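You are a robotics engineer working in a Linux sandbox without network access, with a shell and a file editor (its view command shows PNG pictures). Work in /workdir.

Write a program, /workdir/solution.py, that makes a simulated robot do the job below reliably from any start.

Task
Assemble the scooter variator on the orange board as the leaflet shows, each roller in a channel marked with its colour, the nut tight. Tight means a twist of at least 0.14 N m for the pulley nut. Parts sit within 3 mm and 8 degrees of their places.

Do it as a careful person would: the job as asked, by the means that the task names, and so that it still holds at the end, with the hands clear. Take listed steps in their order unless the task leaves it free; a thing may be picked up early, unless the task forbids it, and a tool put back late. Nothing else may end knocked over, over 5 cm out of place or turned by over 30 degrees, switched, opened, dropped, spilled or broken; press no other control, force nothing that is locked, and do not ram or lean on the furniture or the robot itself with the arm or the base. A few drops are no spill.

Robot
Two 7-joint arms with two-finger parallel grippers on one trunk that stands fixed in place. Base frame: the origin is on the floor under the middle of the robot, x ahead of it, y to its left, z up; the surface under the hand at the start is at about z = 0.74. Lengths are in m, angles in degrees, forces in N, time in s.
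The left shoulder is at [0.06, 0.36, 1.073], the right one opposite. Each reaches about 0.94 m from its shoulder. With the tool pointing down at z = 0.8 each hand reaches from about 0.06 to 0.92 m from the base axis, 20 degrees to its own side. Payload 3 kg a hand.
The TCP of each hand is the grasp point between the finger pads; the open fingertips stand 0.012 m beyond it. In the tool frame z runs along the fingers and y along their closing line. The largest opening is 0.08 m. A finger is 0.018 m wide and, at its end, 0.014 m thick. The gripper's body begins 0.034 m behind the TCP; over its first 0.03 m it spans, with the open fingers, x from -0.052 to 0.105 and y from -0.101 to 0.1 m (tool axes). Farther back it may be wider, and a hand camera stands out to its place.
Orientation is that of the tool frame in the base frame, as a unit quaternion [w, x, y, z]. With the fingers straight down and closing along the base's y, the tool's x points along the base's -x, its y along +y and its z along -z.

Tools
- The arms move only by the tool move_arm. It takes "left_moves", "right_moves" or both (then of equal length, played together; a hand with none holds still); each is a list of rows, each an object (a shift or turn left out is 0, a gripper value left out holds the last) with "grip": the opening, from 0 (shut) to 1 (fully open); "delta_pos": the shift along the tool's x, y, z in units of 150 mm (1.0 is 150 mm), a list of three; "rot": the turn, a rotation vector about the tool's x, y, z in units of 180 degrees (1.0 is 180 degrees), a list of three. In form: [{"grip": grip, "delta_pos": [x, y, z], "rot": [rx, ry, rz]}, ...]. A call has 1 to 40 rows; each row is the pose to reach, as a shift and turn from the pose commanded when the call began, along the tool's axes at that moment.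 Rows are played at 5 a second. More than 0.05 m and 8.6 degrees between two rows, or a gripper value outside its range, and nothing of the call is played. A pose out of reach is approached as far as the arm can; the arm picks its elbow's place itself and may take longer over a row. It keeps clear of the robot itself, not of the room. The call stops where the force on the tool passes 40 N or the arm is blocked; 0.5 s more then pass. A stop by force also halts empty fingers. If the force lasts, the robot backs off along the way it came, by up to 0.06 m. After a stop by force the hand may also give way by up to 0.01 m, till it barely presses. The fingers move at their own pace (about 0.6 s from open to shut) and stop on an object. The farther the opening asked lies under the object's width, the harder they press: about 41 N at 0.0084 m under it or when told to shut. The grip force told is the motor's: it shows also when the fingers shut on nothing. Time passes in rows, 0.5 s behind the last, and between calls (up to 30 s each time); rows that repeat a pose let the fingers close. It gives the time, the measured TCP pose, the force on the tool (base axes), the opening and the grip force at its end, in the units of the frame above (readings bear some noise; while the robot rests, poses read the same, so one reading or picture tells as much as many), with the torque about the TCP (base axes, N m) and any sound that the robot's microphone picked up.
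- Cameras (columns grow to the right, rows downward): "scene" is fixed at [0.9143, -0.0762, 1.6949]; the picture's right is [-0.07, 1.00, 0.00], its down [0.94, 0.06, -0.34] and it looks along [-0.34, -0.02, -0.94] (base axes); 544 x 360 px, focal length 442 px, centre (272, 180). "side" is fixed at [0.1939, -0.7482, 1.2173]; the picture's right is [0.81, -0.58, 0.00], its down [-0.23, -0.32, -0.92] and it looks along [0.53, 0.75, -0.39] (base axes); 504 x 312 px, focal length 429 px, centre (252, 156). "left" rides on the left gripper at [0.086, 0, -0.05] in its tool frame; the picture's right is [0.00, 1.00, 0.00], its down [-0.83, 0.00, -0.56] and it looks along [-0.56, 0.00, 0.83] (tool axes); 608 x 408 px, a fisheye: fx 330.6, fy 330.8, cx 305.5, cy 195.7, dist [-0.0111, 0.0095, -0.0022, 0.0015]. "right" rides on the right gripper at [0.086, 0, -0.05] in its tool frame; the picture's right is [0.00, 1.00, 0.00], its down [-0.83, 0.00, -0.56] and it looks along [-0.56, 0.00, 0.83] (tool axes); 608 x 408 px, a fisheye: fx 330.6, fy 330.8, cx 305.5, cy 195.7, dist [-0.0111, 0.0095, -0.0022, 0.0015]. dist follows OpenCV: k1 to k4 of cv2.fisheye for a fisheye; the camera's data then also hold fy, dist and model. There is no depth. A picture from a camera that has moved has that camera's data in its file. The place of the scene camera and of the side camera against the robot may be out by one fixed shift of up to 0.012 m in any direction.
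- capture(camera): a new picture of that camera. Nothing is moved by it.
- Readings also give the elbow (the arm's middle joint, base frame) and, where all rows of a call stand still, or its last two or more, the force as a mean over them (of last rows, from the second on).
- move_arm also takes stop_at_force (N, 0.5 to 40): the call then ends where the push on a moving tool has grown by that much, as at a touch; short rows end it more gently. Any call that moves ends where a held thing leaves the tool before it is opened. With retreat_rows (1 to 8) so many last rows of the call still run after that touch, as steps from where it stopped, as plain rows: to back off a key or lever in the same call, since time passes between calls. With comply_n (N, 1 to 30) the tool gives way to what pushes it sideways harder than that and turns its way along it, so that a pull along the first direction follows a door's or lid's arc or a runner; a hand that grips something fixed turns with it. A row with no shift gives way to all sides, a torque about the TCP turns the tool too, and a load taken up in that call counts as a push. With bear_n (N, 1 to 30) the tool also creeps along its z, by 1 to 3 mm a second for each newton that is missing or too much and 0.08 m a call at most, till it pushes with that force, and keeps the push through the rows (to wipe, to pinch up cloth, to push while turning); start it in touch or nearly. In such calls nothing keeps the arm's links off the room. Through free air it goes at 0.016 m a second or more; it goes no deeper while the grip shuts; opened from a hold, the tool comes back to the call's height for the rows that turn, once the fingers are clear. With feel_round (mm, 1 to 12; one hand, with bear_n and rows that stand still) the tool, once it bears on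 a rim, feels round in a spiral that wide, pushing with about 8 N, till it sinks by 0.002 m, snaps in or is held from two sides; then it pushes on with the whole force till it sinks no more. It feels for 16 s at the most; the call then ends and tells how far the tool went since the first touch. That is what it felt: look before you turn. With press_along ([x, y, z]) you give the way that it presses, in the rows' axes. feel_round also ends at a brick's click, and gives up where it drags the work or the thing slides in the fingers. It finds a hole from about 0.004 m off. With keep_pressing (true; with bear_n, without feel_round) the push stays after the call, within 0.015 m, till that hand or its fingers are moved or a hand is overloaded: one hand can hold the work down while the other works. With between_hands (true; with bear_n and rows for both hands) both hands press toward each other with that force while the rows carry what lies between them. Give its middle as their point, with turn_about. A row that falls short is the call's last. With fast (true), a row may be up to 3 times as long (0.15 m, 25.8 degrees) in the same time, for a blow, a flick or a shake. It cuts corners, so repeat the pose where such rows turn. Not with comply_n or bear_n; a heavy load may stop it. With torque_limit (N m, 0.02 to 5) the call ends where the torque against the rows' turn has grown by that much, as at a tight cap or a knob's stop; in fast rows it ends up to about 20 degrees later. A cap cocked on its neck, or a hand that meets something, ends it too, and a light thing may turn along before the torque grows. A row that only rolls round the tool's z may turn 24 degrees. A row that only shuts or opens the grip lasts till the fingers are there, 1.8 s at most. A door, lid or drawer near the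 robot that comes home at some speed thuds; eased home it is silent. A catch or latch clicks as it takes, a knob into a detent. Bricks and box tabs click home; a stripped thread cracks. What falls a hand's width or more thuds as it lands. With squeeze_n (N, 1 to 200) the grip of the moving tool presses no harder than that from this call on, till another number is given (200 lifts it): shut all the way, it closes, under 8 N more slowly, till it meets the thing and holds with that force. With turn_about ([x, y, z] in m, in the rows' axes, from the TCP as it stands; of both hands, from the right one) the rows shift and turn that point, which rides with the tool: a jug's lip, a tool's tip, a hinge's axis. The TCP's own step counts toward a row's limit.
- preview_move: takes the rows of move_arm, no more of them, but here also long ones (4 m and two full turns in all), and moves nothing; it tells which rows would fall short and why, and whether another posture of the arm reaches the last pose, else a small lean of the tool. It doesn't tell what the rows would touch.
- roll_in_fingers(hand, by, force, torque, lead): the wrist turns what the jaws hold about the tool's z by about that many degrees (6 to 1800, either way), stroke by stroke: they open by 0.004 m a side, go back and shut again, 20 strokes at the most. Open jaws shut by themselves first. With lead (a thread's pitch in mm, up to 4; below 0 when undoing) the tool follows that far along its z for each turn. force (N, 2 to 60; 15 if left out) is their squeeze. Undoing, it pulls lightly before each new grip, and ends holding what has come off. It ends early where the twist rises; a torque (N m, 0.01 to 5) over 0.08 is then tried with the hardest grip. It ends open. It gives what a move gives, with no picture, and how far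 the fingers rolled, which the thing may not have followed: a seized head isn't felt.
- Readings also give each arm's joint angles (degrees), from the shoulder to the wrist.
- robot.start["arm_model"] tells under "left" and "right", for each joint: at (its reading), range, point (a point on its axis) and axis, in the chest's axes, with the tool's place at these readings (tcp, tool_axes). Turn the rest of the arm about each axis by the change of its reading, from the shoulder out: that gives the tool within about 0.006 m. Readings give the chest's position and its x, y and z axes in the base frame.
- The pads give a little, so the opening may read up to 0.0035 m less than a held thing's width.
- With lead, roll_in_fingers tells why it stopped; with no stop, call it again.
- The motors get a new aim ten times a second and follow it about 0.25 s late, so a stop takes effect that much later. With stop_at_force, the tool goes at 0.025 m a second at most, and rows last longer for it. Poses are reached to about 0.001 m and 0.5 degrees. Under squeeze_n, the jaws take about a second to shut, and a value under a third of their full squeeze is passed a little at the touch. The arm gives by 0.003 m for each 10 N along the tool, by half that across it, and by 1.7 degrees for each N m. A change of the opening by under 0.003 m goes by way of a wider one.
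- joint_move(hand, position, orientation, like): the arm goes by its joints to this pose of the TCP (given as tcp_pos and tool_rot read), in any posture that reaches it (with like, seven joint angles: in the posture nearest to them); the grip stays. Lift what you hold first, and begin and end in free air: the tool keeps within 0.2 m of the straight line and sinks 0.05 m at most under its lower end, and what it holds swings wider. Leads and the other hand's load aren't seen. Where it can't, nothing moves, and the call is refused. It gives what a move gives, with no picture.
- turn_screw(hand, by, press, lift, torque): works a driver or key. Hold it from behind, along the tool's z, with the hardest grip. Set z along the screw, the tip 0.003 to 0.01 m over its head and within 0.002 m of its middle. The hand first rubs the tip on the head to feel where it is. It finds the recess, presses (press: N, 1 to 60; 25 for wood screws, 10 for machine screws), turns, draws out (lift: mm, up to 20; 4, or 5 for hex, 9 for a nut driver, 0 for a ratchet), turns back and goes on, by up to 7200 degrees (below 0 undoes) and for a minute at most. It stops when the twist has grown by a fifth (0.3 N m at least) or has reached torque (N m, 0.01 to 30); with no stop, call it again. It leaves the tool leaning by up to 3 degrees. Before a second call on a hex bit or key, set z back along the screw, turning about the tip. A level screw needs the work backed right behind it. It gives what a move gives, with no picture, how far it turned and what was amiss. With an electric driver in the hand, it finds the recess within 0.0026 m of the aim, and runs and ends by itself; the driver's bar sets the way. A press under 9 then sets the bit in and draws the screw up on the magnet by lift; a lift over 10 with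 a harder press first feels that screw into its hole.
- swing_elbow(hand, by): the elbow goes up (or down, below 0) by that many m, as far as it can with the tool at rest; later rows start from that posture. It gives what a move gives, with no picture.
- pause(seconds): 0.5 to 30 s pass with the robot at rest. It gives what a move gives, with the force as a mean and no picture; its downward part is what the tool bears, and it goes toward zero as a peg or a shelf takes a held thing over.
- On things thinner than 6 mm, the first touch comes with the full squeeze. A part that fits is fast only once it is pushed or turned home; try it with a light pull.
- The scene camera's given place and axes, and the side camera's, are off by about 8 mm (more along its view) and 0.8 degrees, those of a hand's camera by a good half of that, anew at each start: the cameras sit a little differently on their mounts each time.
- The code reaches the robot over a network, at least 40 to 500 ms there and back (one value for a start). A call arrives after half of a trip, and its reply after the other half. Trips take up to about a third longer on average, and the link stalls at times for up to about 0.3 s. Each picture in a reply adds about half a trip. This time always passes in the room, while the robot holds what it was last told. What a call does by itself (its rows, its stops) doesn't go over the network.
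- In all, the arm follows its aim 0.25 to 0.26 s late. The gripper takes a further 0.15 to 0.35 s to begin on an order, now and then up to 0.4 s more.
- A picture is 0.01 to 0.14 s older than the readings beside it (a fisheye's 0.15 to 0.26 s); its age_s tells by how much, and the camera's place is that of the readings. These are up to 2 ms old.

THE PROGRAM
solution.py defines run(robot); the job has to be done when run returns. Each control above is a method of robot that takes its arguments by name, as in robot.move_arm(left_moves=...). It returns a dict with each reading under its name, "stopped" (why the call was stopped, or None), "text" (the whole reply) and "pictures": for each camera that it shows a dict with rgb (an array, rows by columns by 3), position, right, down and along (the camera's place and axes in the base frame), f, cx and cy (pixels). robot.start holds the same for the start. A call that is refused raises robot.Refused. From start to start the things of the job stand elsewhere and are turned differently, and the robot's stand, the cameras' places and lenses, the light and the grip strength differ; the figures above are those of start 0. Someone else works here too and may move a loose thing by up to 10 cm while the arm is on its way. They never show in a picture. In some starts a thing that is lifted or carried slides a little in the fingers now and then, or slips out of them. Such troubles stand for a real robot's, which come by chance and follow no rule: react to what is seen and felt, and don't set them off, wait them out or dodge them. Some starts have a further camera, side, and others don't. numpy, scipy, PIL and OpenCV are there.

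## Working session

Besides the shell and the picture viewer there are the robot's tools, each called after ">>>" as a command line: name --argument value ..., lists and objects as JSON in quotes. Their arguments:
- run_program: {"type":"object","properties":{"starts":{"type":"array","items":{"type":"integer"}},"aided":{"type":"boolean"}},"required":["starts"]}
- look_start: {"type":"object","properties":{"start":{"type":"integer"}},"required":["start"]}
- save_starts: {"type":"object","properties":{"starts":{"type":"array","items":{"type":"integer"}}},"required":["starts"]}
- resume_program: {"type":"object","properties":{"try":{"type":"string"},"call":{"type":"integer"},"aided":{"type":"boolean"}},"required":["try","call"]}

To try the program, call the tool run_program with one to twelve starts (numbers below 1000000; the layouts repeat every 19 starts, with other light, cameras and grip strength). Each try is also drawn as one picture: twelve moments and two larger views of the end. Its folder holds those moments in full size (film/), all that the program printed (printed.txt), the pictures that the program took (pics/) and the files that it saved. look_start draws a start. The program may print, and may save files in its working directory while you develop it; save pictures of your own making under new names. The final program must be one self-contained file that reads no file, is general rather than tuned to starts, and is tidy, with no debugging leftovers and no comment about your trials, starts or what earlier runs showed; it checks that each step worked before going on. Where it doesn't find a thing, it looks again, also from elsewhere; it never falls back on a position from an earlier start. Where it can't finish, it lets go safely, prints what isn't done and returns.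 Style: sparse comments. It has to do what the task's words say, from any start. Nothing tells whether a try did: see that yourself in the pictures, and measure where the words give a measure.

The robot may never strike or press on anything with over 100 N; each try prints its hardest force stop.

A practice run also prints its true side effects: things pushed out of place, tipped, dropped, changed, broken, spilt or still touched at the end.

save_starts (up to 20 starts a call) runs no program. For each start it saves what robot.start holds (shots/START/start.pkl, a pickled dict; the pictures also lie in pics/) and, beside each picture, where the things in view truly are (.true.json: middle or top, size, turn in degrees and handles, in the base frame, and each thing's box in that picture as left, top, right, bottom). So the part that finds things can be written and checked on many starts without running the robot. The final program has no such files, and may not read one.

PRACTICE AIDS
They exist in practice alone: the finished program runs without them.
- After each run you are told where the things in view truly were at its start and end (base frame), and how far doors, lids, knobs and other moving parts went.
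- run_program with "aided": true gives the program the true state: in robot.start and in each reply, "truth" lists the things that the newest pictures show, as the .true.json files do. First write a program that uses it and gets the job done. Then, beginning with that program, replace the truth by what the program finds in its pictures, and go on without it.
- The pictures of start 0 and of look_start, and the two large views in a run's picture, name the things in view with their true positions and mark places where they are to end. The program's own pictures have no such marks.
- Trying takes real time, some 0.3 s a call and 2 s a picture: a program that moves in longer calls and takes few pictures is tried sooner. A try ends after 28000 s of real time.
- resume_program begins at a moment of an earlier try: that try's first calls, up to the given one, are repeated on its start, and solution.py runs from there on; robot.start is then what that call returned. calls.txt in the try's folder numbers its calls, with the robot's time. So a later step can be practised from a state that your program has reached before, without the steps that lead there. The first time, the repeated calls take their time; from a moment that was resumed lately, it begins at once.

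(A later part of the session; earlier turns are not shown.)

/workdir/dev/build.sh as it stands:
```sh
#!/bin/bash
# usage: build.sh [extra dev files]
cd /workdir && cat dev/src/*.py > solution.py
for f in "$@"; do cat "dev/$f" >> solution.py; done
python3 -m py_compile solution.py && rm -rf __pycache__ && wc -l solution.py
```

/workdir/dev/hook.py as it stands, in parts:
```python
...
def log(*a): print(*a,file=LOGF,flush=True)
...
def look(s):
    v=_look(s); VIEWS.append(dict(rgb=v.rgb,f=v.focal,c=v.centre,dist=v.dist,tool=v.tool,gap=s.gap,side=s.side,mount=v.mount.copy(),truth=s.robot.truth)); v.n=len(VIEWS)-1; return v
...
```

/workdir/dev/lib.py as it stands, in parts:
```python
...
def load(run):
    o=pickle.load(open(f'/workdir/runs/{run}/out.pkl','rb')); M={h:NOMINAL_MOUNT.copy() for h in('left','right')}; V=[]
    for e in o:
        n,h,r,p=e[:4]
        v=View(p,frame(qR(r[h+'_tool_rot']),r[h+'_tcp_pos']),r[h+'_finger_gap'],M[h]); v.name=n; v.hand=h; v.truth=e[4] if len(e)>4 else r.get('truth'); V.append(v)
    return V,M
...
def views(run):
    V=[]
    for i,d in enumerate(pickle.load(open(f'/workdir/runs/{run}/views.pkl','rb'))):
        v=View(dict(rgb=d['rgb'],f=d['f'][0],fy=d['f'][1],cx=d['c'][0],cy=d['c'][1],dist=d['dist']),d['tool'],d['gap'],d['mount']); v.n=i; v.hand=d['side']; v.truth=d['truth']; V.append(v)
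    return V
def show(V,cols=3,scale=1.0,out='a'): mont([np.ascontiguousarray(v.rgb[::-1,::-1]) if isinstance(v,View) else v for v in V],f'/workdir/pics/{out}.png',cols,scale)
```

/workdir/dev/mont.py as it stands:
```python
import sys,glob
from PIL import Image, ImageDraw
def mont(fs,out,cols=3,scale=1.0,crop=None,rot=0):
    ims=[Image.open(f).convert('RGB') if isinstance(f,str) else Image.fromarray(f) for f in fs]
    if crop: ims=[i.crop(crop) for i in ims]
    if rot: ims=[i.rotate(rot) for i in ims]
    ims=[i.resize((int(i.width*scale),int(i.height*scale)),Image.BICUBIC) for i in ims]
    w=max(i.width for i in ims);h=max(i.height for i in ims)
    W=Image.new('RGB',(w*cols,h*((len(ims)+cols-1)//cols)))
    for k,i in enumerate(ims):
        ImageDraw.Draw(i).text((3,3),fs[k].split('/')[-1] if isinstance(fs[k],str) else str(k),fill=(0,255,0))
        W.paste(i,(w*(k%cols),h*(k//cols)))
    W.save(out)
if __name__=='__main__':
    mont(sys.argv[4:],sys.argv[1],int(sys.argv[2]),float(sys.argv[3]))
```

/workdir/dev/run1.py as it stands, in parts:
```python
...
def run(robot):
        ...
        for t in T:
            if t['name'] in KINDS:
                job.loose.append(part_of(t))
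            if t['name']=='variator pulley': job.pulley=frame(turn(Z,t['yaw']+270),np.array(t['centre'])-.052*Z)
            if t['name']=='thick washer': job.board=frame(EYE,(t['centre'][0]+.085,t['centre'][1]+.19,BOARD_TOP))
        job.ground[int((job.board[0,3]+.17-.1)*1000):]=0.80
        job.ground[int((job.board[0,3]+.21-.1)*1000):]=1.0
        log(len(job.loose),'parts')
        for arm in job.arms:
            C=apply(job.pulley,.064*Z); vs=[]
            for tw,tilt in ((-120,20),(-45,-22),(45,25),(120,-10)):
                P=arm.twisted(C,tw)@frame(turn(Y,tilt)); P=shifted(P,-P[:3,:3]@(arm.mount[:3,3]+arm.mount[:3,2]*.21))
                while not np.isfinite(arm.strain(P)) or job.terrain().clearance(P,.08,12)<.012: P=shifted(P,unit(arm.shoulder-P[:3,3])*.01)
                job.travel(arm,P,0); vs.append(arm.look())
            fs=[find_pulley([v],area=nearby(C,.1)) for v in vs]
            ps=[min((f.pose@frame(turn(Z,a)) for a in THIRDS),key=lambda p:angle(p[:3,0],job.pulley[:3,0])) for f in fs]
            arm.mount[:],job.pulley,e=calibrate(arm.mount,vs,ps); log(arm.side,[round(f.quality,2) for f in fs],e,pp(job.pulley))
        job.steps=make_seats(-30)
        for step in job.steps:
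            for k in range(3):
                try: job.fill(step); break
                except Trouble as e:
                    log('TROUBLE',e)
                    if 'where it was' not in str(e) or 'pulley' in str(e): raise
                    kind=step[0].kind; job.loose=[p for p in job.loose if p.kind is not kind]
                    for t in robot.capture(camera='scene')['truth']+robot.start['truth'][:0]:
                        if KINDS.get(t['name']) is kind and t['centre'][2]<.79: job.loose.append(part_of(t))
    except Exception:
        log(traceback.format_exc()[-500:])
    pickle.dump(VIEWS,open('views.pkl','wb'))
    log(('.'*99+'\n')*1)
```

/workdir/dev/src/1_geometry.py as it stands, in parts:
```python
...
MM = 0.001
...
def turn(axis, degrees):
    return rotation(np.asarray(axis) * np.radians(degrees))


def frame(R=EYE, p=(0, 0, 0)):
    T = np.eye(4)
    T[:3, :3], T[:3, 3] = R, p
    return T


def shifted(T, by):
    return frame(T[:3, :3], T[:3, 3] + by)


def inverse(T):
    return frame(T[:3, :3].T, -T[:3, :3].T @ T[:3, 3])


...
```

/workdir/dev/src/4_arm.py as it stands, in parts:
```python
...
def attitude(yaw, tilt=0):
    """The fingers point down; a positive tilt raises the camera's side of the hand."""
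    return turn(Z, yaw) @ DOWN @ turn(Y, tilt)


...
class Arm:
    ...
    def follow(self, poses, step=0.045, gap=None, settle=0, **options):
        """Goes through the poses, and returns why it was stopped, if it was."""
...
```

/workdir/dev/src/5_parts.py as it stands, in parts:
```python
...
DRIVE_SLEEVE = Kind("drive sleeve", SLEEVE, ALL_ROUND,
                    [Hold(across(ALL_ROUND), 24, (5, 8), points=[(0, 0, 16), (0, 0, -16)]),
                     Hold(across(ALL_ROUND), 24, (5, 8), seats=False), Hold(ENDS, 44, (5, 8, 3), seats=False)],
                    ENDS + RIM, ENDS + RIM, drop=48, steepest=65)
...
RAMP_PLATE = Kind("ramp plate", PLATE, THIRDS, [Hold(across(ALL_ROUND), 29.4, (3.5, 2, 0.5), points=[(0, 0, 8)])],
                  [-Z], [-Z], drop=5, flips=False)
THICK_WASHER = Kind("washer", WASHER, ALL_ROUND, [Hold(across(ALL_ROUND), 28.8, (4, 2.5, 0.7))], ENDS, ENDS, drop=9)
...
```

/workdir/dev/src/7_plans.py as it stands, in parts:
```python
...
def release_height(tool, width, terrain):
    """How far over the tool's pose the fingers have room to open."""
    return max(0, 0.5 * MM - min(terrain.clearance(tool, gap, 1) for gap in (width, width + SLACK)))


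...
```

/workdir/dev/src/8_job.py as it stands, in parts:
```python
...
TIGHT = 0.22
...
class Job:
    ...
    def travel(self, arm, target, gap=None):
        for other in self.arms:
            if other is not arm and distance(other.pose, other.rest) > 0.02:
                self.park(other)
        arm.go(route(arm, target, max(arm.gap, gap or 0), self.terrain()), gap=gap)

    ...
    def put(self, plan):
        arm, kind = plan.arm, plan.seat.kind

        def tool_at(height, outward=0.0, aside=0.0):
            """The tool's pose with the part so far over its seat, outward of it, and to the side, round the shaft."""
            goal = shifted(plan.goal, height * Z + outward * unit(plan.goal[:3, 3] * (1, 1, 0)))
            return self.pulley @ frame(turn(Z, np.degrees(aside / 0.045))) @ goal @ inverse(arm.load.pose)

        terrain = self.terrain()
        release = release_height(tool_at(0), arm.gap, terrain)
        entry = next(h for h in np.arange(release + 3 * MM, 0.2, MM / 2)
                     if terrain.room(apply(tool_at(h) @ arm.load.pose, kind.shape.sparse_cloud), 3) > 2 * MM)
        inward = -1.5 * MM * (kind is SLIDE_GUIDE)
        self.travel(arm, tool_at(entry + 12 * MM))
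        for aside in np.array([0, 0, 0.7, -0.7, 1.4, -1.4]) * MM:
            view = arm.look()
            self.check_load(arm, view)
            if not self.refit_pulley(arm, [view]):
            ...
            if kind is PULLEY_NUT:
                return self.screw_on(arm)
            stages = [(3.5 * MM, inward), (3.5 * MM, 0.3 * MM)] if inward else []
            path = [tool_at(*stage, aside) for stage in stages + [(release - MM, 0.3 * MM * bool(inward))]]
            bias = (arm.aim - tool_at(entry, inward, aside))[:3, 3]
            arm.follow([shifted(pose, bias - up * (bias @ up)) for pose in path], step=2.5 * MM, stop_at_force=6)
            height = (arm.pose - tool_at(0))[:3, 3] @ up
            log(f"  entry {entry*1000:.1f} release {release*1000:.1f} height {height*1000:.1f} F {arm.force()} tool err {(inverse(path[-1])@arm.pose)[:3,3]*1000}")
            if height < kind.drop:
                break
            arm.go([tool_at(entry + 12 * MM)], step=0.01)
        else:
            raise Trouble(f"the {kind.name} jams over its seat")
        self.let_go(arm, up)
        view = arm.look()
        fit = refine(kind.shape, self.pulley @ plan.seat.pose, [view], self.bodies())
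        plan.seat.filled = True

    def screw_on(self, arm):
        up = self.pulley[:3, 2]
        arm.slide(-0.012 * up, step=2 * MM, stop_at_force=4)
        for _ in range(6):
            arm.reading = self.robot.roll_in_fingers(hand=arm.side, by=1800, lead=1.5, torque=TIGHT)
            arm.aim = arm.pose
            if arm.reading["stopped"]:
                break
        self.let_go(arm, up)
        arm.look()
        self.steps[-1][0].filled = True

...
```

View /workdir/pics/a.png

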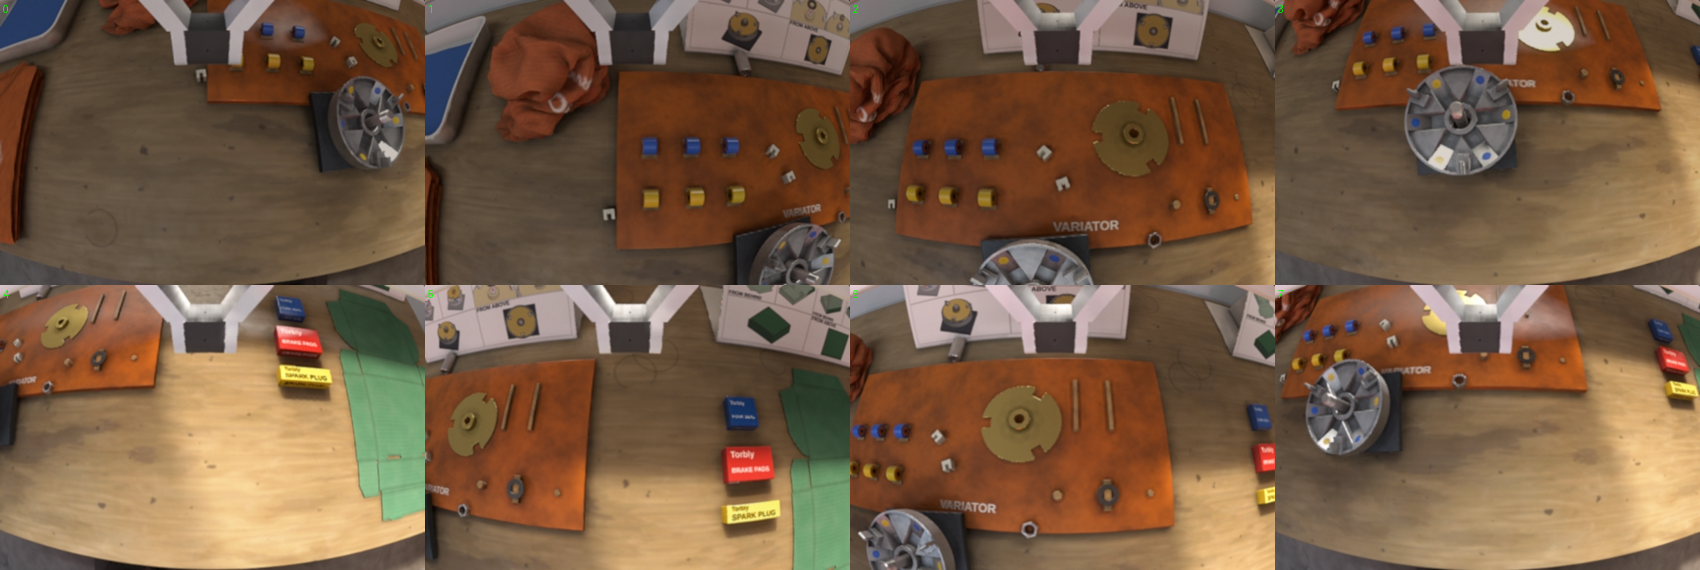

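```bash
cd /workdir; python3 - <<'E'
p='dev/src/8_job.py'; s=open(p).read()
s=s.replace('''            if height < kind.drop:
                break
''','''            for k in range(5 * (kind in (RAMP_PLATE, THICK_WASHER, DRIVE_SLEEVE))):
                if height > kind.drop:
                    self.coax(arm, 1 + 0.4 * k)
                    height = (arm.pose - tool_at(0))[:3, 3] @ up
                    log(f"  coax {k} height {height*1000:.1f}")
            if height < kind.drop:
                break
''')
s=s.replace('''    def screw_on(self, arm):''','''    def coax(self, arm, size):
        """Bears lightly on a part that has caught on an edge, and works it about on the shaft."""
        held = inverse(self.pulley) @ arm.aim
        poses = [self.pulley @ frame(turn(Z, 1.2 * size * np.sin(a)), 0.6 * size * MM * np.sin([2 * a, 3 * a, 0])) @ held
                 for a in np.linspace(0, 2 * np.pi, 19)]
        arm.follow(poses, bear_n=4, press_along=(-held[2, :3]).tolist())
        arm.aim = arm.pose

    def screw_on(self, arm):''')
s=s.replace('''        for _ in range(6):
            arm.reading = self.robot.roll_in_fingers(hand=arm.side, by=1800, lead=1.5, torque=TIGHT)
            arm.aim = arm.pose
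            if arm.reading["stopped"]:
                break
''','''        log("  nut at", (inverse(self.pulley) @ arm.pose @ arm.load.pose)[:3, 3] * 1000)
        for _ in range(5):
            arm.reading = self.robot.roll_in_fingers(hand=arm.side, by=1080, lead=1.5, torque=TIGHT)
            arm.aim = arm.pose
            log("  nut at", (inverse(self.pulley) @ arm.pose @ arm.load.pose)[:3, 3] * 1000)
            arm.look()
            if (inverse(self.pulley) @ arm.pose @ arm.load.pose)[2, 3] < 0.0955:
                break
''')
s=s.replace("release = release_height(tool_at(0), arm.gap, terrain)","release = release_height(tool_at(0), arm.gap, terrain) + 4 * MM * (kind is DRIVE_SLEEVE)")
open(p,'w').write(s)
p='dev/hook.py'; s=open(p).read()
s+='''_grip=Arm.grip
def grip(s,gap,**k):
    _grip(s,gap,**k)
    if gap>0: log(f'  open {gap*1000:.1f} -> {s.gap*1000:.1f}')
Arm.grip=grip
'''
open(p,'w').write(s)
p='dev/run1.py'; s=open(p).read()
s=s.replace('''        for arm in job.arms:
            C=''','''        for arm in job.arms:
            for x,y,z,tilt in ((.42,.36,1.05,20),(.58,.40,1.09,-10),(.58,.32,1.09,-10),(.58,.14,1.09,-10),(.58,.06,1.09,-10),(.62,.1,1.05,20),(.42,.10,1.05,20)):
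                R=attitude(0,tilt); job.travel(arm,frame(R,np.array([x,y*arm.sign,z])-R@arm.mount[:3,3]),0); arm.look()
            C=''')
s=s.replace("if 'where it was' not in str(e) or 'pulley' in str(e): raise","if 'pulley' in str(e) or any(a.load for a in job.arms): raise\n                    for a in job.arms: a.follow([shifted(a.aim,.01*Z)])")
s=s.replace("    pickle.dump(VIEWS","    print(open('log.txt').read()[-150:])\n    pickle.dump(VIEWS").replace("    log(('.'*99+'\\n')*1)\n","")
open(p,'w').write(s)
E
dev/build.sh hook.py run1.py
```

```text
1416 solution.py
```

>>> run_program --starts '[1,2,3,4,6,8]' --aided true

```text
start 1: the program ran to its end; ended at 985 s after 463 calls; force stops 1, the hardest at 40 N; side effects: none; picture: runs/016_start1/film.png
truly, at the start (base frame, m): variator pulley middle [0.731, -0.062, 0.804], turned 47.0 degrees; yellow roller middle [0.611, 0.189, 0.763], turned -178.0 degrees; blue roller middle [0.681, 0.191, 0.763], turned -178.0 degrees; yellow roller middle [0.613, 0.131, 0.763], turned -178.0 degrees; blue roller middle [0.683, 0.134, 0.763], turned -178.0 degrees; yellow roller middle [0.615, 0.073, 0.763], turned -178.0 degrees; blue roller middle [0.685, 0.076, 0.763], turned -178.0 degrees; slide guide middle [0.51, 0.16, 0.747], turned 63.0 degrees; slide guide middle [0.66, 0.283, 0.747], turned 51.0 degrees; slide guide middle [0.649, 0.069, 0.759], turned 162.0 degrees; drive sleeve middle [0.588, -0.069, 0.774], turned -97.0 degrees; ramp plate middle [0.741, -0.227, 0.767], turned -88.0 degrees; thick washer middle [0.612, -0.246, 0.762], turned -88.0 degrees; pulley nut middle [0.543, -0.386, 0.745], turned -103.0 degrees; orange t-shirt middle [0.808, 0.348, 0.784]; orange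 job board middle [0.69, -0.053, 0.753], turned -88.0 degrees
truly, at the end (base frame, m): variator pulley middle [0.731, -0.062, 0.804], turned 47.0 degrees; yellow roller middle [0.701, -0.055, 0.814], turned -12.0 degrees; blue roller middle [0.722, -0.033, 0.814], turned 107.0 degrees; yellow roller middle [0.752, -0.039, 0.814], turned 47.0 degrees; blue roller middle [0.709, -0.085, 0.814], turned 47.0 degrees; yellow roller middle [0.74, -0.092, 0.814], turned 108.0 degrees; blue roller middle [0.762, -0.069, 0.813], turned -13.0 degrees; slide guide middle [0.768, -0.098, 0.831], turned -43.0 degrees; slide guide middle [0.743, -0.012, 0.831], turned 77.0 degrees; slide guide middle [0.682, -0.077, 0.832], turned -163.0 degrees; drive sleeve middle [0.731, -0.062, 0.803], turned -22.0 degrees; ramp plate middle [0.731, -0.062, 0.832], turned -74.0 degrees; thick washer middle [0.731, -0.062, 0.84], turned 6.0 degrees; pulley nut middle [0.731, -0.062, 0.847], turned 175.0 degrees; orange job board middle [0.69, -0.053, 0.753], turned -88.0 degrees; variator leaflet middle [0.957, -0.004, 0.873], turned -88.0 degrees
the blue roller has slid in the fingers
', 'chest position', 'chest axes', 'stops so far', 'fingers rolled', 'strokes', 'truth', 'pictures']
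  nut at [ 1.15 -0.49 94.64]
  open 37.6 -> 37.5

start 2: the program ran to its end; ended at 514 s after 340 calls; force stops 0; side effects: va sleeve is still touched; picture: runs/016_start2/film.png
truly, at the start (base frame, m): variator pulley middle [0.648, 0.056, 0.804], turned 137.0 degrees; yellow roller middle [0.56, 0.29, 0.763], turned -180.0 degrees; blue roller middle [0.63, 0.29, 0.763], turned -180.0 degrees; yellow roller middle [0.56, 0.232, 0.763], turned -180.0 degrees; blue roller middle [0.63, 0.232, 0.763], turned -180.0 degrees; yellow roller middle [0.56, 0.174, 0.763], turned -180.0 degrees; blue roller middle [0.63, 0.174, 0.763], turned -180.0 degrees; slide guide middle [0.532, 0.134, 0.759], turned 9.0 degrees; slide guide middle [0.538, 0.353, 0.747], turned 89.0 degrees; slide guide middle [0.673, 0.174, 0.759], turned -56.0 degrees; drive sleeve middle [0.453, 0.178, 0.762], turned 116.0 degrees; ramp plate middle [0.675, -0.13, 0.767], turned -90.0 degrees; thick washer middle [0.545, -0.145, 0.762], turned -90.0 degrees; pulley nut middle [0.592, -0.127, 0.757], turned -88.0 degrees; orange job board middle [0.63, 0.045, 0.753], turned -90.0 degrees; orange t-shirt middle [0.758, 0.448, 0.784]
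truly, at the end (base frame, m): variator pulley middle [0.648, 0.056, 0.804], turned 137.0 degrees; yellow roller middle [0.626, 0.077, 0.813], turned 137.0 degrees; blue roller middle [0.672, 0.035, 0.813], turned 137.0 degrees; yellow roller middle [0.641, 0.026, 0.813], turned 77.0 degrees; blue roller middle [0.654, 0.087, 0.814], turned 77.0 degrees; yellow roller middle [0.677, 0.065, 0.813], turned 16.0 degrees; blue roller middle [0.617, 0.047, 0.813], turned 17.0 degrees; slide guide middle [0.532, 0.134, 0.759], turned 9.0 degrees; slide guide middle [0.538, 0.353, 0.747], turned 89.0 degrees; slide guide middle [0.673, 0.174, 0.759], turned -56.0 degrees; drive sleeve middle [0.644, 0.06, 0.896], turned 174.0 degrees; ramp plate middle [0.675, -0.13, 0.767], turned -90.0 degrees; thick washer middle [0.545, -0.145, 0.762], turned -90.0 degrees; pulley nut middle [0.592, -0.127, 0.757], turned -88.0 degrees; orange job board middle [0.63, 0.045, 0.753], turned -90.0 degrees; variator leaflet middle [0.912, 0.012, 0.873], turned -91.0 degrees
truly, parts that move: green flat box left side turns from 90 (shut) to 0 (open) degrees: 0 at the start, 0 to 0 on the way, 0 at the end
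the blue roller has slid in the fingers
the blue roller has slid in the fingers
the blue roller has slid in the fingers
on.py", line 775, in go
    raise Trouble(f"the {self.side} arm was stopped: {stopped}")
<run_path>.Trouble: the right arm was stopped: out of reach

start 3: the program ran to its end; ended at 282 s after 152 calls; force stops 0; side effects: none; picture: runs/016_start3/film.png
truly, at the start (base frame, m): variator pulley middle [0.534, -0.104, 0.804], turned -18.0 degrees; yellow roller middle [0.56, 0.14, 0.763], turned -180.0 degrees; blue roller middle [0.63, 0.14, 0.763], turned 180.0 degrees; yellow roller middle [0.56, 0.082, 0.763], turned 180.0 degrees; blue roller middle [0.63, 0.082, 0.763], turned 180.0 degrees; yellow roller middle [0.56, 0.024, 0.763], turned 180.0 degrees; blue roller middle [0.63, 0.024, 0.763], turned 180.0 degrees; slide guide middle [0.472, 0.054, 0.747], turned 18.0 degrees; slide guide middle [0.486, 0.138, 0.747], turned 84.0 degrees; slide guide middle [0.753, -0.189, 0.759], turned -144.0 degrees; drive sleeve middle [0.675, -0.355, 0.774], turned 142.0 degrees; ramp plate middle [0.709, -0.085, 0.758], turned 76.0 degrees; thick washer middle [0.545, -0.295, 0.762], turned -90.0 degrees; pulley nut middle [0.541, -0.455, 0.745], turned 123.0 degrees; orange t-shirt middle [0.758, 0.297, 0.784]; orange job board middle [0.63, -0.105, 0.753], turned -90.0 degrees
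truly, at the end (base frame, m): variator pulley middle [0.534, -0.104, 0.804], turned -18.0 degrees; yellow roller middle [0.527, -0.074, 0.813], turned 102.0 degrees; blue roller middle [0.63, 0.14, 0.763], turned 180.0 degrees; yellow roller middle [0.51, -0.125, 0.814], turned 43.0 degrees; blue roller middle [0.63, 0.082, 0.763], turned 180.0 degrees; yellow roller middle [0.423, 0.137, 0.749], turned 2.0 degrees; blue roller middle [0.63, 0.024, 0.763], turned 180.0 degrees; slide guide middle [0.472, 0.054, 0.747], turned 18.0 degrees; slide guide middle [0.486, 0.138, 0.747], turned 84.0 degrees; slide guide middle [0.753, -0.189, 0.759], turned -144.0 degrees; drive sleeve middle [0.675, -0.355, 0.774], turned 142.0 degrees; ramp plate middle [0.709, -0.085, 0.758], turned 76.0 degrees; thick washer middle [0.545, -0.295, 0.762], turned -90.0 degrees; pulley nut middle [0.541, -0.455, 0.745], turned 123.0 degrees; orange job board middle [0.63, -0.105, 0.753], turned -90.0 degrees; folded orange t-shirt middle [0.434, 0.641, 0.769], turned -89.0 degrees
n_path>.Trouble: the right arm was stopped: stopped in row 15 (right hand): the held thing left the tool; the commanded pose is now the measured one

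start 4: the program ran to its end; ended at 319 s after 210 calls; force stops 0; side effects: none; picture: runs/016_start4/film.png
truly, at the start (base frame, m): variator pulley middle [0.743, 0.001, 0.804], turned 115.0 degrees; yellow roller middle [0.61, 0.29, 0.763], turned 180.0 degrees; blue roller middle [0.68, 0.29, 0.763], turned 180.0 degrees; yellow roller middle [0.61, 0.232, 0.763], turned 180.0 degrees; blue roller middle [0.68, 0.232, 0.763], turned 180.0 degrees; yellow roller middle [0.61, 0.174, 0.763], turned 180.0 degrees; blue roller middle [0.68, 0.174, 0.763], turned 180.0 degrees; slide guide middle [0.525, 0.087, 0.747], turned -130.0 degrees; slide guide middle [0.624, 0.104, 0.759], turned -149.0 degrees; slide guide middle [0.536, 0.317, 0.747], turned -89.0 degrees; drive sleeve middle [0.505, -0.18, 0.762], turned -157.0 degrees; ramp plate middle [0.732, -0.232, 0.758], turned 128.0 degrees; thick washer middle [0.595, -0.145, 0.762], turned -90.0 degrees; pulley nut middle [0.487, -0.09, 0.745], turned -107.0 degrees; orange job board middle [0.68, 0.045, 0.753], turned -90.0 degrees
truly, at the end (base frame, m): variator pulley middle [0.743, 0.001, 0.804], turned 115.0 degrees; yellow roller middle [0.73, 0.029, 0.814], turned 115.0 degrees; blue roller middle [0.756, -0.027, 0.814], turned -65.0 degrees; yellow roller middle [0.725, -0.025, 0.813], turned -125.0 degrees; blue roller middle [0.712, 0.003, 0.813], turned -4.0 degrees; yellow roller middle [0.773, -0.002, 0.813], turned -5.0 degrees; blue roller middle [0.681, 0.146, 0.761], turned 102.0 degrees; slide guide middle [0.525, 0.087, 0.747], turned -130.0 degrees; slide guide middle [0.624, 0.104, 0.759], turned -149.0 degrees; slide guide middle [0.536, 0.317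, 0.747], turned -89.0 degrees; drive sleeve middle [0.505, -0.18, 0.762], turned -157.0 degrees; ramp plate middle [0.732, -0.232, 0.758], turned 128.0 degrees; thick washer middle [0.595, -0.145, 0.762], turned -90.0 degrees; pulley nut middle [0.487, -0.09, 0.745], turned -107.0 degrees; orange job board middle [0.68, 0.045, 0.753], turned -90.0 degrees; variator leaflet middle [0.952, 0.063, 0.873], turned -88.0 degrees
truly, parts that move: green flat box left front ear turns from 90 (shut) to 0 (open) degrees: -0 at the start, -0 to -0 on the way, -0 at the end
the blue roller has slid in the fingers
<run_path>.Trouble: the left arm was stopped: stopped in row 1 (left hand): the held thing left the tool; the commanded pose is now the measured one

start 6: the program ran to its end; ended at 783 s after 423 calls; force stops 1, the hardest at 40 N; side effects: none; picture: runs/016_start6/film.png
truly, at the start (base frame, m): variator pulley middle [0.741, -0.086, 0.804], turned -141.0 degrees; yellow roller middle [0.617, 0.199, 0.763], turned 179.0 degrees; blue roller middle [0.687, 0.198, 0.763], turned 179.0 degrees; yellow roller middle [0.617, 0.141, 0.763], turned 179.0 degrees; blue roller middle [0.687, 0.14, 0.763], turned 179.0 degrees; yellow roller middle [0.616, 0.083, 0.763], turned 179.0 degrees; blue roller middle [0.686, 0.082, 0.763], turned 179.0 degrees; slide guide middle [0.59, -0.007, 0.759], turned 90.0 degrees; slide guide middle [0.805, 0.232, 0.759], turned 65.0 degrees; slide guide middle [0.559, 0.034, 0.759], turned -109.0 degrees; drive sleeve middle [0.614, -0.381, 0.762], turned -86.0 degrees; ramp plate middle [0.736, -0.31, 0.758], turned -70.0 degrees; thick washer middle [0.597, -0.236, 0.762], turned -91.0 degrees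; pulley nut middle [0.467, -0.265, 0.745], turned 88.0 degrees; orange job board middle [0.684, -0.047, 0.753], turned -91.0 degrees
truly, at the end (base frame, m): variator pulley middle [0.741, -0.086, 0.804], turned -141.0 degrees; yellow roller middle [0.769, -0.097, 0.814], turned -20.0 degrees; blue roller middle [0.687, 0.198, 0.763], turned 179.0 degrees; yellow roller middle [0.736, -0.055, 0.813], turned -82.0 degrees; blue roller middle [0.765, -0.066, 0.814], turned -142.0 degrees; yellow roller middle [0.717, -0.105, 0.813], turned -141.0 degrees; blue roller middle [0.745, -0.116, 0.814], turned 99.0 degrees; slide guide middle [0.475, 0.0, 0.747], turned 86.0 degrees; slide guide middle [0.805, 0.232, 0.759], turned 65.0 degrees; slide guide middle [0.722, -0.134, 0.831], turned -111.0 degrees; drive sleeve middle [0.741, -0.086, 0.803], turned -157.0 degrees; ramp plate middle [0.741, -0.086, 0.832], turned -21.0 degrees; thick washer middle [0.741, -0.086, 0.84], turned 9.0 degrees; pulley nut middle [0.741, -0.086, 0.847], turned 173.0 degrees; orange job board middle [0.684, -0.047, 0.753], turned -91.0 degrees; variator leaflet middle [0.959, -0.125, 0.873], turned -89.0 degrees
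', 'chest position', 'chest axes', 'stops so far', 'fingers rolled', 'strokes', 'truth', 'pictures']
  nut at [-1.32  0.75 94.82]
  open 37.8 -> 38.1

start 8: the program ran to its end; ended at 1023 s after 475 calls; force stops 0; side effects: none; picture: runs/016_start8/film.png
truly, at the start (base frame, m): variator pulley middle [0.738, 0.084, 0.804], turned -79.0 degrees; yellow roller middle [0.61, 0.34, 0.763], turned -180.0 degrees; blue roller middle [0.68, 0.34, 0.763], turned -180.0 degrees; yellow roller middle [0.61, 0.282, 0.763], turned -180.0 degrees; blue roller middle [0.68, 0.282, 0.763], turned -180.0 degrees; yellow roller middle [0.61, 0.224, 0.763], turned -180.0 degrees; blue roller middle [0.68, 0.224, 0.763], turned -180.0 degrees; slide guide middle [0.784, 0.291, 0.759], turned -94.0 degrees; slide guide middle [0.831, 0.391, 0.747], turned -19.0 degrees; slide guide middle [0.548, 0.032, 0.759], turned -134.0 degrees; drive sleeve middle [0.517, -0.129, 0.762], turned 58.0 degrees; ramp plate middle [0.725, -0.08, 0.767], turned -90.0 degrees; thick washer middle [0.595, -0.095, 0.762], turned -90.0 degrees; pulley nut middle [0.573, 0.077, 0.757], turned 150.0 degrees; orange job board middle [0.68, 0.095, 0.753], turned -90.0 degrees; orange t-shirt middle [0.808, 0.498, 0.784]
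truly, at the end (base frame, m): variator pulley middle [0.738, 0.084, 0.804], turned -79.0 degrees; yellow roller middle [0.744, 0.053, 0.814], turned 101.0 degrees; blue roller middle [0.767, 0.074, 0.814], turned -19.0 degrees; yellow roller middle [0.761, 0.104, 0.813], turned 40.0 degrees; blue roller middle [0.732, 0.115, 0.814], turned -78.0 degrees; yellow roller middle [0.709, 0.094, 0.814], turned 163.0 degrees; blue roller middle [0.713, 0.064, 0.813], turned -139.0 degrees; slide guide middle [0.755, 0.133, 0.831], turned 70.0 degrees; slide guide middle [0.831, 0.391, 0.747], turned -19.0 degrees; slide guide middle [0.687, 0.075, 0.831], turned -169.0 degrees; drive sleeve middle [0.738, 0.084, 0.803], turned 18.0 degrees; ramp plate middle [0.738, 0.085, 0.832], turned -80.0 degrees; thick washer middle [0.738, 0.084, 0.84], turned -175.0 degrees; pulley nut middle [0.738, 0.084, 0.847], turned 52.0 degrees; orange job board middle [0.68, 0.095, 0.753], turned -90.0 degrees; variator leaflet middle [0.951, 0.141, 0.873], turned -88.0 degrees
truly, parts that move: green flat box left front ear turns from 90 (shut) to 0 (open) degrees: -0 at the start, -0 to -0 on the way, -0 at the end; green flat box left side turns from 90 (shut) to 0 (open) degrees: 0 at the start, 0 to 0 on the way, 0 at the end
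the blue roller has slid in the fingers
', 'text', 'time', 'chest position', 'chest axes', 'fingers rolled', 'strokes', 'truth', 'pictures']
  nut at [ 1.21  0.11 99.58]
  open 40.8 -> 40.5
```

```bash
cd /workdir; for s in 1 6 8; do echo == $s; sed -n '/TAKE ramp plate/,$p' runs/016_start$s/log.txt | grep -v "align\|refit_pulley\|check_load\|identify" | cut -c1-330 | sed "s/\['stopped.*//"; done; grep -h "passed" runs/016_start*/log.txt | cut -c1-200
```

```text
== 1
TAKE ramp plate #372 t=669.4,631.3
  right cost 0.1 width 29.4 open 43.4 gap 29.8 lean 0 seat=True goal [ 0.   0.  73.3] load [ 0.13  0.   15.98]
  #400 move_arm t=718.3 stopped=stopped in row 12 (right hand): the force on the tool change F=[1.1, 0.3, -2.6] gap=0.0298
  entry 33.0 release 0.0 height 10.5 F [-0.4 -2.5 -2.8] tool err [ -0.05  -0.53 -11.49]
  #402 move_arm t=724.4 stopped=None F=[0.3, -1.1, 2.8] gap=0.0298
  coax 0 height 0.5
  open 37.3 -> 37.3
  put v69 q=0.73 n=169 d=[ 0.2 -0.2  0.7] r[ 0.2  0.4 -0.4]
TAKE washer #407 t=676.6,731.5
  right cost 0.6 width 28.8 open 42.8 gap 27.5 lean 1 seat=True goal [ 0.   0.  87.8] load [-0.21  0.    7.91]
  #425 move_arm t=765.5 stopped=stopped in row 8 (right hand): the force on the tool changed F=[-0.3, -0.6, 0.8] gap=0.0275
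  entry 20.1 release 3.1 height 2.7 F [-0.7  0.5  1.2] tool err [-0.57  0.26 -0.65]
  open 35.0 -> 35.4
  put v73 q=0.77 n=49 d=[ 0.   0.8 -1. ] r[ 1.4  0.8 -0. ]
TAKE nut #431 t=676.6,772.8
  right cost 0.1 width 18.9 open 32.9 gap 18.2 lean 1 seat=True goal [ 0.   0.  94.7] load [0.64 0.   8.42]
  #449 move_arm t=804.6 stopped=stopped in row 5 (right hand): the force on the tool changed F=[-0.1, 0.1, -1.0] gap=0.0182
  nut at [  0.42  -0.25 104.03]
  #450 roll_in_fingers {'hand': 'right', 'by': 1080, 'lead': 1.5, 'torque': 0.22} ['time: 868.7', 'right_tcp_pos: [0.731, -0.0619, 0.8598]', 'right_contact_force: [0.1, -0.8, -0.7]', 'right_mean force: [-0.16, 0.14, -0.22]', 'right_moment: [0.02, -0.04, 0.0]', 'right_finger_gap: 0.0299', 'right_grasp_force: 0.1', 'stops so far: 
  nut at [-0.31  0.34 99.75]
  #453 roll_in_fingers {'hand': 'right', 'by': 1080, 'lead': 1.5, 'torque': 0.22} ['time: 932.0', 'right_tcp_pos: [0.731, -0.0624, 0.8557]', 'right_contact_force: [0.9, 0.0, 0.0]', 'right_mean force: [-0.08, -0.1, -0.02]', 'right_moment: [-0.01, -0.01, 0.02]', 'right_finger_gap: 0.0299', 'right_grasp_force: 0.2', 'stops so far: 
  nut at [ 0.06 -0.02 95.64]
  #456 roll_in_fingers {'hand': 'right', 'by': 1080, 'lead': 1.5, 'torque': 0.22} ['time: 976.1', 'right_tcp_pos: [0.7313, -0.0623, 0.8547]', 'right_contact_force: [0.0, 0.5, -0.2]', 'right_mean force: [0.01, -0.2, 0.08]', 'right_moment: [-0.03, 0.0, 0.02]', 'right_finger_gap: 0.0301', 'right_grasp_force: 0.2', 'stops so far: 1,
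  nut at [ 1.15 -0.49 94.64]
  open 37.6 -> 37.5
== 6
TAKE ramp plate #341 t=512.2,513.0
  right cost 0.0 width 29.4 open 43.4 gap 29.8 lean 0 seat=True goal [ 0.   0.  73.3] load [-0.18  0.   16.61]
  entry 33.0 release 0.0 height 0.8 F [ 0.3 -0.6  2.8] tool err [ 0.5  -0.51 -1.7 ]
  open 37.3 -> 37.8
  put v67 q=0.82 n=170 d=[-0.7  0.8  0.7] r[-0.3 -0.4 -0.1]
TAKE washer #365 t=519.2,551.8
  right cost 0.5 width 28.8 open 42.8 gap 27.3 lean 0 seat=True goal [ 0.   0.  87.8] load [-0.79  0.    7.49]
  entry 20.0 release 3.5 height 3.3 F [-0.3  0.8  2.5] tool err [-0.39 -0.79 -0.79]
  open 34.8 -> 34.3
  put v71 q=0.76 n=51 d=[-0.  -0.6 -0.4] r[-1.7 -0.3 -0. ]
TAKE nut #387 t=519.2,583.6
  right cost 0.5 width 18.9 open 32.9 gap 18.2 lean 0 seat=True goal [ 0.   0.  94.7] load [0.67 0.   7.86]
  #409 move_arm t=612.7 stopped=stopped in row 5 (right hand): the force on the tool changed F=[0.0, 0.6, -0.3] gap=0.0182
  nut at [  0.04   0.1  103.83]
  #410 roll_in_fingers {'hand': 'right', 'by': 1080, 'lead': 1.5, 'torque': 0.22} ['time: 676.1', 'right_tcp_pos: [0.7407, -0.0859, 0.8602]', 'right_contact_force: [0.5, 0.8, 0.5]', 'right_mean force: [-0.1, -0.14, 0.0]', 'right_moment: [-0.02, 0.03, 0.03]', 'right_finger_gap: 0.0295', 'right_grasp_force: 0.0', 'stops so far: 1,
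  nut at [  0.4   -0.36 100.03]
  #413 roll_in_fingers {'hand': 'right', 'by': 1080, 'lead': 1.5, 'torque': 0.22} ['time: 739.4', 'right_tcp_pos: [0.7408, -0.0857, 0.8563]', 'right_contact_force: [-0.2, 0.2, 0.0]', 'right_mean force: [-0.11, -0.05, 0.09]', 'right_moment: [0.01, -0.04, -0.04]', 'right_finger_gap: 0.0295', 'right_grasp_force: 0.0', 'stops so far
  nut at [ 0.62 -0.54 96.14]
  #416 roll_in_fingers {'hand': 'right', 'by': 1080, 'lead': 1.5, 'torque': 0.22} ['time: 776.5', 'right_tcp_pos: [0.7408, -0.0867, 0.855]', 'right_contact_force: [0.5, -0.1, 0.4]', 'right_mean force: [0.35, -0.29, 0.14]', 'right_moment: [-0.01, 0.0, -0.01]', 'right_finger_gap: 0.0303', 'right_grasp_force: 0.1', 'stops so far: 1
  nut at [-1.32  0.75 94.82]
  open 37.8 -> 38.1
== 8
TAKE ramp plate #371 t=556.6,557.4
  right cost 1.7 width 29.4 open 43.4 gap 29.5 lean 10 seat=True goal [ 0.   0.  73.3] load [ 1.34 -0.   18.13]
  #398 move_arm t=596.4 stopped=stopped in row 14 (right hand): the force on the tool change F=[-0.5, 0.1, -3.0] gap=0.0295
  entry 33.0 release 0.0 height 1.1 F [ 0.1 -0.4 -2.4] tool err [-0.74 -0.24 -1.97]
  open 37.0 -> 36.6
  put v67 q=0.71 n=167 d=[0.1 0.5 0.9] r[-0.1 -0.   0.1]
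TAKE washer #404 t=563.1,602.4
TROUBLE the left arm was stopped: out of reach
TAKE washer #409 t=616.6,617.4
  left cost 0.6 width 28.8 open 42.8 gap 27.6 lean 1 seat=True goal [ 0.   0.  87.8] load [-0.51  0.    7.37]
  entry 20.2 release 3.7 height 3.1 F [0.3 0.7 1. ] tool err [ 0.88  0.57 -0.44]
  open 35.1 -> 34.9
  put v71 q=0.79 n=67 d=[-0.2  0.6 -0.5] r[ 0.4 -0.   0. ]
TAKE nut #435 t=651.5,617.4
  left cost 0.2 width 18.9 open 32.9 gap 18.5 lean 0 seat=True goal [ 0.   0.  94.7] load [0.48 0.   8.41]
  #455 move_arm t=677.1 stopped=stopped in row 6 (left hand): the force on the tool changed  F=[0.9, -0.4, -0.1] gap=0.0185
  nut at [ -0.36  -0.1  104.17]
  #456 roll_in_fingers {'hand': 'left', 'by': 1080, 'lead': 1.5, 'torque': 0.22} ['time: 739.5', 'left_tcp_pos: [0.7376, 0.0848, 0.8609]', 'left_contact_force: [0.2, 0.2, 1.3]', 'left_mean force: [0.14, 0.05, -0.06]', 'left_moment: [-0.01, -0.03, 0.01]', 'left_finger_gap: 0.0298', 'left_grasp_force: 0.0', 'fingers rolled: 1080.0
  nut at [ -0.16  -0.22 100.18]
  #459 roll_in_fingers {'hand': 'left', 'by': 1080, 'lead': 1.5, 'torque': 0.22} ['time: 800.3', 'left_tcp_pos: [0.7376, 0.0846, 0.8578]', 'left_contact_force: [0.5, 0.6, 0.9]', 'left_mean force: [0.17, 0.0, -0.21]', 'left_moment: [-0.04, -0.02, 0.04]', 'left_finger_gap: 0.0298', 'left_grasp_force: 0.0', 'fingers rolled: 900.0',
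  nut at [-0.11 -0.03 97.08]
  #462 roll_in_fingers {'hand': 'left', 'by': 1080, 'lead': 1.5, 'torque': 0.22} ['time: 875.9', 'left_tcp_pos: [0.7379, 0.0844, 0.8581]', 'left_contact_force: [-0.5, 0.3, 0.1]', 'left_mean force: [0.1, 0.08, 0.2]', 'left_moment: [-0.04, 0.0, -0.01]', 'left_finger_gap: 0.0302', 'left_grasp_force: 0.1', 'fingers rolled: 808.0', '
  nut at [-0.01 -0.56 97.37]
  #465 roll_in_fingers {'hand': 'left', 'by': 1080, 'lead': 1.5, 'torque': 0.22} ['time: 948.0', 'left_tcp_pos: [0.7369, 0.0841, 0.8594]', 'left_contact_force: [0.4, -0.2, -0.7]', 'left_mean force: [-0.2, 0.55, 0.18]', 'left_moment: [0.04, 0.02, 0.03]', 'left_finger_gap: 0.0324', 'left_grasp_force: 0.1', 'fingers rolled: 1050.0'
  nut at [ 0.78  0.33 98.68]
  #468 roll_in_fingers {'hand': 'left', 'by': 1080, 'lead': 1.5, 'torque': 0.22} ['time: 1017.3', 'left_tcp_pos: [0.7364, 0.0842, 0.8603]', 'left_contact_force: [0.0, -0.6, -0.4]', 'left_mean force: [0.8, 0.63, 0.59]', 'left_moment: [0.0, 0.0, -0.02]', 'left_finger_gap: 0.0333', 'left_grasp_force: 0.0', 'fingers rolled: 900.0', 
  nut at [ 1.21  0.11 99.58]
  open 40.8 -> 40.5
  #196 move_arm t=347.9 stopped=stopped in row 1 (left hand): the force on the tool passed i F=[-0.2, -0.3, 0.0] gap=0.0304
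  #94 move_arm t=149.8 stopped=stopped in row 1 (right hand): the force on the tool passed  F=[-1.0, -0.4, -0.3] gap=0.0268
```

```bash
cd /workdir; for s in 1 6 8; do echo == $s; grep "roll_in" runs/016_start$s/log.txt | sed "s/.*grasp_force//; s/\['stopped.*//" | cut -c1-420; done; sed -n '/#19[0-9]/,+2p' runs/016_start1/log.txt | cut -c1-200; grep -B3 -A2 "#94 " runs/016_start6/log.txt | cut -c1-200; grep -h "REACH" runs/016_start*/log.txt | cut -c1-330; grep -h TROUBLE runs/016*/log.txt | cut -c1-120
```

```text
== 1
: 0.1', 'stops so far: 1, the hardest at 40 N', 'fingers rolled: 1070.0', 'strokes: 7'] None 
: 0.2', 'stops so far: 1, the hardest at 40 N', 'fingers rolled: 900.0', 'strokes: 6'] None 
: 0.2', 'stops so far: 1, the hardest at 40 N', 'fingers rolled: 209.0', 'strokes: 5', 'stopped: the twist at the wrist rose to the torque asked for'] the twist at the wrist rose to the torque asked for 
== 6
: 0.0', 'stops so far: 1, the hardest at 40 N', 'fingers rolled: 1070.0', 'strokes: 7'] None 
: 0.0', 'stops so far: 1, the hardest at 40 N', 'fingers rolled: 890.0', 'strokes: 6'] None 
: 0.1', 'stops so far: 1, the hardest at 40 N', 'fingers rolled: 209.0', 'strokes: 4', 'stopped: the twist at the wrist rose to the torque asked for'] the twist at the wrist rose to the torque asked for 
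== 8
: 0.0', 'fingers rolled: 1080.0', 'strokes: 7'] None 
: 0.0', 'fingers rolled: 900.0', 'strokes: 6'] None 
: 0.1', 'fingers rolled: 808.0', 'strokes: 8'] None 
: 0.1', 'fingers rolled: 1050.0', 'strokes: 7'] None 
: 0.0', 'fingers rolled: 900.0', 'strokes: 6'] None 
  #196 move_arm t=347.9 stopped=stopped in row 1 (left hand): the force on the tool passed i F=[-0.2, -0.3, 0.0] gap=0.0304
  open 24.5 -> 30.4
  put v41 q=0.72 n=34 d=[-1.9 -2.1 -0.2] r[ 4.1 -1.7  0. ]
  refit_pulley v24 q=0.68 n=355 d=[-0.   0.4  0.2] r[ 0.1 -0.1 -0.1]
  align 6 err [-0.05  0.16 -0.74]
  entry 12.4 release 7.4 height 6.2 F [ 0.4 -0.7  1.2] tool err [-0.17  0.31  0.16]
  #94 move_arm t=149.8 stopped=stopped in row 1 (right hand): the force on the tool passed  F=[-1.0, -0.4, -0.3] gap=0.0268
  open 24.4 -> 26.8
  put v25 q=0.95 n=25 d=[-2.6 -2.4  0.1] r[ 0.1 -0.4  0. ]
TROUBLE the right arm was stopped: out of reach
TROUBLE the right arm was stopped: stopped in row 15 (right hand): the held thing left the tool; the commanded pose is n
TROUBLE the left arm was stopped: stopped in row 1 (left hand): the held thing left the tool; the commanded pose is now 
TROUBLE the blue roller isn't where it was
TROUBLE the blue roller isn't where it was
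TROUBLE the blue roller isn't where it was
TROUBLE the slide guide isn't where it was
TROUBLE the slide guide isn't where it was
TROUBLE the slide guide isn't where it was
TROUBLE there is no room to grip the blue roller
TROUBLE there is no room to grip the slide guide
TROUBLE there is no room to grip the slide guide
TROUBLE there is no room to grip the slide guide
TROUBLE the left arm was stopped: out of reach
```

```bash
cd /workdir; for s in 3 4; do echo == $s; grep -B9 TROUBLE runs/016_start$s/log.txt | cut -c1-170; done; echo == 2; grep -B7 TROUBLE runs/016_start2/log.txt | cut -c1-170; echo == 6; grep -B2 "TROUBLE" runs/016_start6/log.txt | cut -c1-150; echo == 8;  grep -B2 "TROUBLE" runs/016_start8/log.txt | cut -c1-150
```

```text
== 3
  left cost 0.9 width 23.0 open 37.0 gap 21.8 lean 14 seat=False goal [420.   220.   751.96] load [-0.8  -0.    7.31]
  align 1 err [-0.23  0.44 -0.11]
  open 29.3 -> 28.9
TAKE yellow roller #140 t=250.6,216.3
  identify yellow roller v33 q=0.70 n=127 at [420.67 216.99 752.17] d=[-2.7 -0.4  0.2] r[-1.1 -1.  -0. ]
  align 0 err [ 0.36 -0.46  0.97]
  align 0 err [ 0.4   0.18 -0.24]
  right cost 1.7 width 18.0 open 32.0 gap 16.9 lean 1 seat=True goal [ 0.  31.3 61.5] load [-0.38  0.   18.34]
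  #152 move_arm t=281.6 stopped=stopped in row 15 (right hand): the held thing left the tool F=[0.5, -1.0, -0.1] gap=0.0
TROUBLE the right arm was stopped: stopped in row 15 (right hand): the held thing left the tool; the commanded pose is now the measured one
== 4
  entry 12.3 release 8.3 height 7.4 F [-0.8 -0.5 -0.2] tool err [ 0.52  0.09 -0.13]
  open 24.6 -> 25.0
  put v41 q=0.62 n=34 d=[-3.6  2.3  0.9] r[-8.8 -5.1 -0. ]
TAKE blue roller #199 t=299.7,127.0
  identify blue roller v43 q=0.65 n=126 at [680.62 173.08 762.18] d=[-0.6 -0.8 -0.9] r[ 2.5 -1.2  0.2]
  align 0 err [ 1.   -0.8  -1.24]
  align 0 err [-0.08  0.17 -0.01]
  left cost 3.4 width 18.0 open 32.0 gap 0.1 lean 10 seat=True goal [27.11 15.65 61.5 ] load [-0.1   0.   17.92]
  #210 move_arm t=319.4 stopped=stopped in row 1 (left hand): the held thing left the tool;  F=[0.6, 0.1, 0.0] gap=0.0001
TROUBLE the left arm was stopped: stopped in row 1 (left hand): the held thing left the tool; the commanded pose is now the measured one
== 2
  open 24.6 -> 24.9
  put v51 q=0.81 n=32 d=[-1.  -2.6  0.6] r[-3.3  3.4  0. ]
TAKE drive sleeve #324 t=414.8,472.5
  identify drive sleeve v53 q=0.59 n=181 at [453.38 178.32 761.66] d=[ 0.1 -0.5 -0.3] r[-0.6 -0.1 -1. ]
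  align 2 err [-0.18 -0.59 -0.03]
  align 3 err [0.75 0.5  0.35]
  right cost 2.0 width 24.0 open 38.0 gap 23.8 lean 0 seat=True goal [ 0.  0. 51.] load [-0.98  0.   22.95]
TROUBLE the right arm was stopped: out of reach
== 6
TAKE blue roller #205 t=69.6,293.1
  identify blue roller v43 q=0.27 n=122 at [694.78 197.46 758.3 ] d=[-7.8 -4.7 -0.4] r[ 18.6 -51.3  -1.4]
TROUBLE the blue roller isn't where it was
TAKE blue roller #215 t=311.4,312.2
  identify blue roller v45 q=0.28 n=124 at [694.31 200.49 761.4 ] d=[-7.3 -1.6  2.6] r[ 18.3 -51.5  -1.5]
TROUBLE the blue roller isn't where it was
TAKE blue roller #224 t=323.3,324.0
  identify blue roller v47 q=0.30 n=122 at [694.42 198.56 760.3 ] d=[-7.4 -2.7  0.7] r[ 18.5 -51.9  -1.6]
TROUBLE the blue roller isn't where it was
--
TAKE slide guide #312 t=343.6,462.6
  identify slide guide v59 q=0.07 n=89 at [485.04  -4.13 754.  ] d=[ -3.5 -10.2   6.9] r[-25.4  46.1 101. ]
TROUBLE the slide guide isn't where it was
TAKE slide guide #322 t=483.3,484.1
  identify slide guide v61 q=0.07 n=89 at [484.92  -5.85 753.54] d=[ -5.1 -10.3   6.5] r[-23.3  45.7 101.4]
TROUBLE the slide guide isn't where it was
TAKE slide guide #331 t=497.2,498.0
  identify slide guide v63 q=0.07 n=95 at [484.62  -7.09 749.83] d=[ -6.4 -10.1   2.8] r[-20.5  46.1  97.3]
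TROUBLE the slide guide isn't where it was
== 8
  #201 joint_move t=290.6 stopped=None F=[-0.1, 0.3, -0.1] gap=0.0599
  identify blue roller v43 q=0.77 n=125 at [680.6  224.57 762.7 ] d=[-0.6 -0.3  0.6] r[-3.   0.6  0. ]
TROUBLE there is no room to grip the blue roller
--
  open 21.7 -> 22.0
  put v63 q=0.80 n=72 d=[1.3 0.4 2. ] r[ 1.1 -1.1 -0.1]
TROUBLE there is no room to grip the slide guide
TROUBLE there is no room to grip the slide guide
TROUBLE there is no room to grip the slide guide
--
  put v67 q=0.71 n=167 d=[0.1 0.5 0.9] r[-0.1 -0.   0.1]
TAKE washer #404 t=563.1,602.4
TROUBLE the left arm was stopped: out of reach
```

```bash
cd /workdir/dev; cat > t7.py <<'E'
from lib import *
V6=views('016_start6');V8=views('016_start8');V4=views('016_start4')
show([V6[42],V6[43],V6[59],V4[43],V8[-1],V8[-4]],3,1)
for V,i in ((V6,57),(V6,58),(V6,59)):
  print([(t['centre'],t['tilt']) for t in V[i].truth if 'guide' in t['name']])
E
python3 t7.py; grep "TAKE slide" -A4 ../runs/016_start6/log.txt | grep "cost" ; grep "roller" ../runs/016_start*/log.txt | grep -c TAKE; grep -h "width 18.0" ../runs/016_start*/log.txt | awk '{print $9}' | tr '\n' ' '
```

```text
[([0.59, -0.007, 0.759], 0), ([0.805, 0.232, 0.759], 0), ([0.722, -0.134, 0.831], 0)]
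[([0.475, 0.0, 0.747], 0), ([0.805, 0.232, 0.759], 0), ([0.722, -0.134, 0.831], 0)]
[([0.475, 0.0, 0.747], 0), ([0.805, 0.232, 0.759], 0), ([0.722, -0.134, 0.831], 0)]
  right cost 0.2 width 14.4 open 28.4 gap 13.9 lean 2 seat=True goal [-25.8   44.69  79.  ] load [-0.64  0.    7.13]
  right cost 0.3 width 13.2 open 27.2 gap 12.5 lean 2 seat=False goal [475.38   0.   748.  ] load [0.36 0.   8.52]
41
17.0 16.8 16.8 17.0 17.1 17.0 16.8 16.9 17.2 17.0 16.9 17.1 16.7 16.9 16.9 17.0 17.0 17.1 16.8 17.1 0.1 16.9 16.8 16.6 16.9 16.8 17.2 17.1 16.9 17.0 17.2 16.7 17.3 
```

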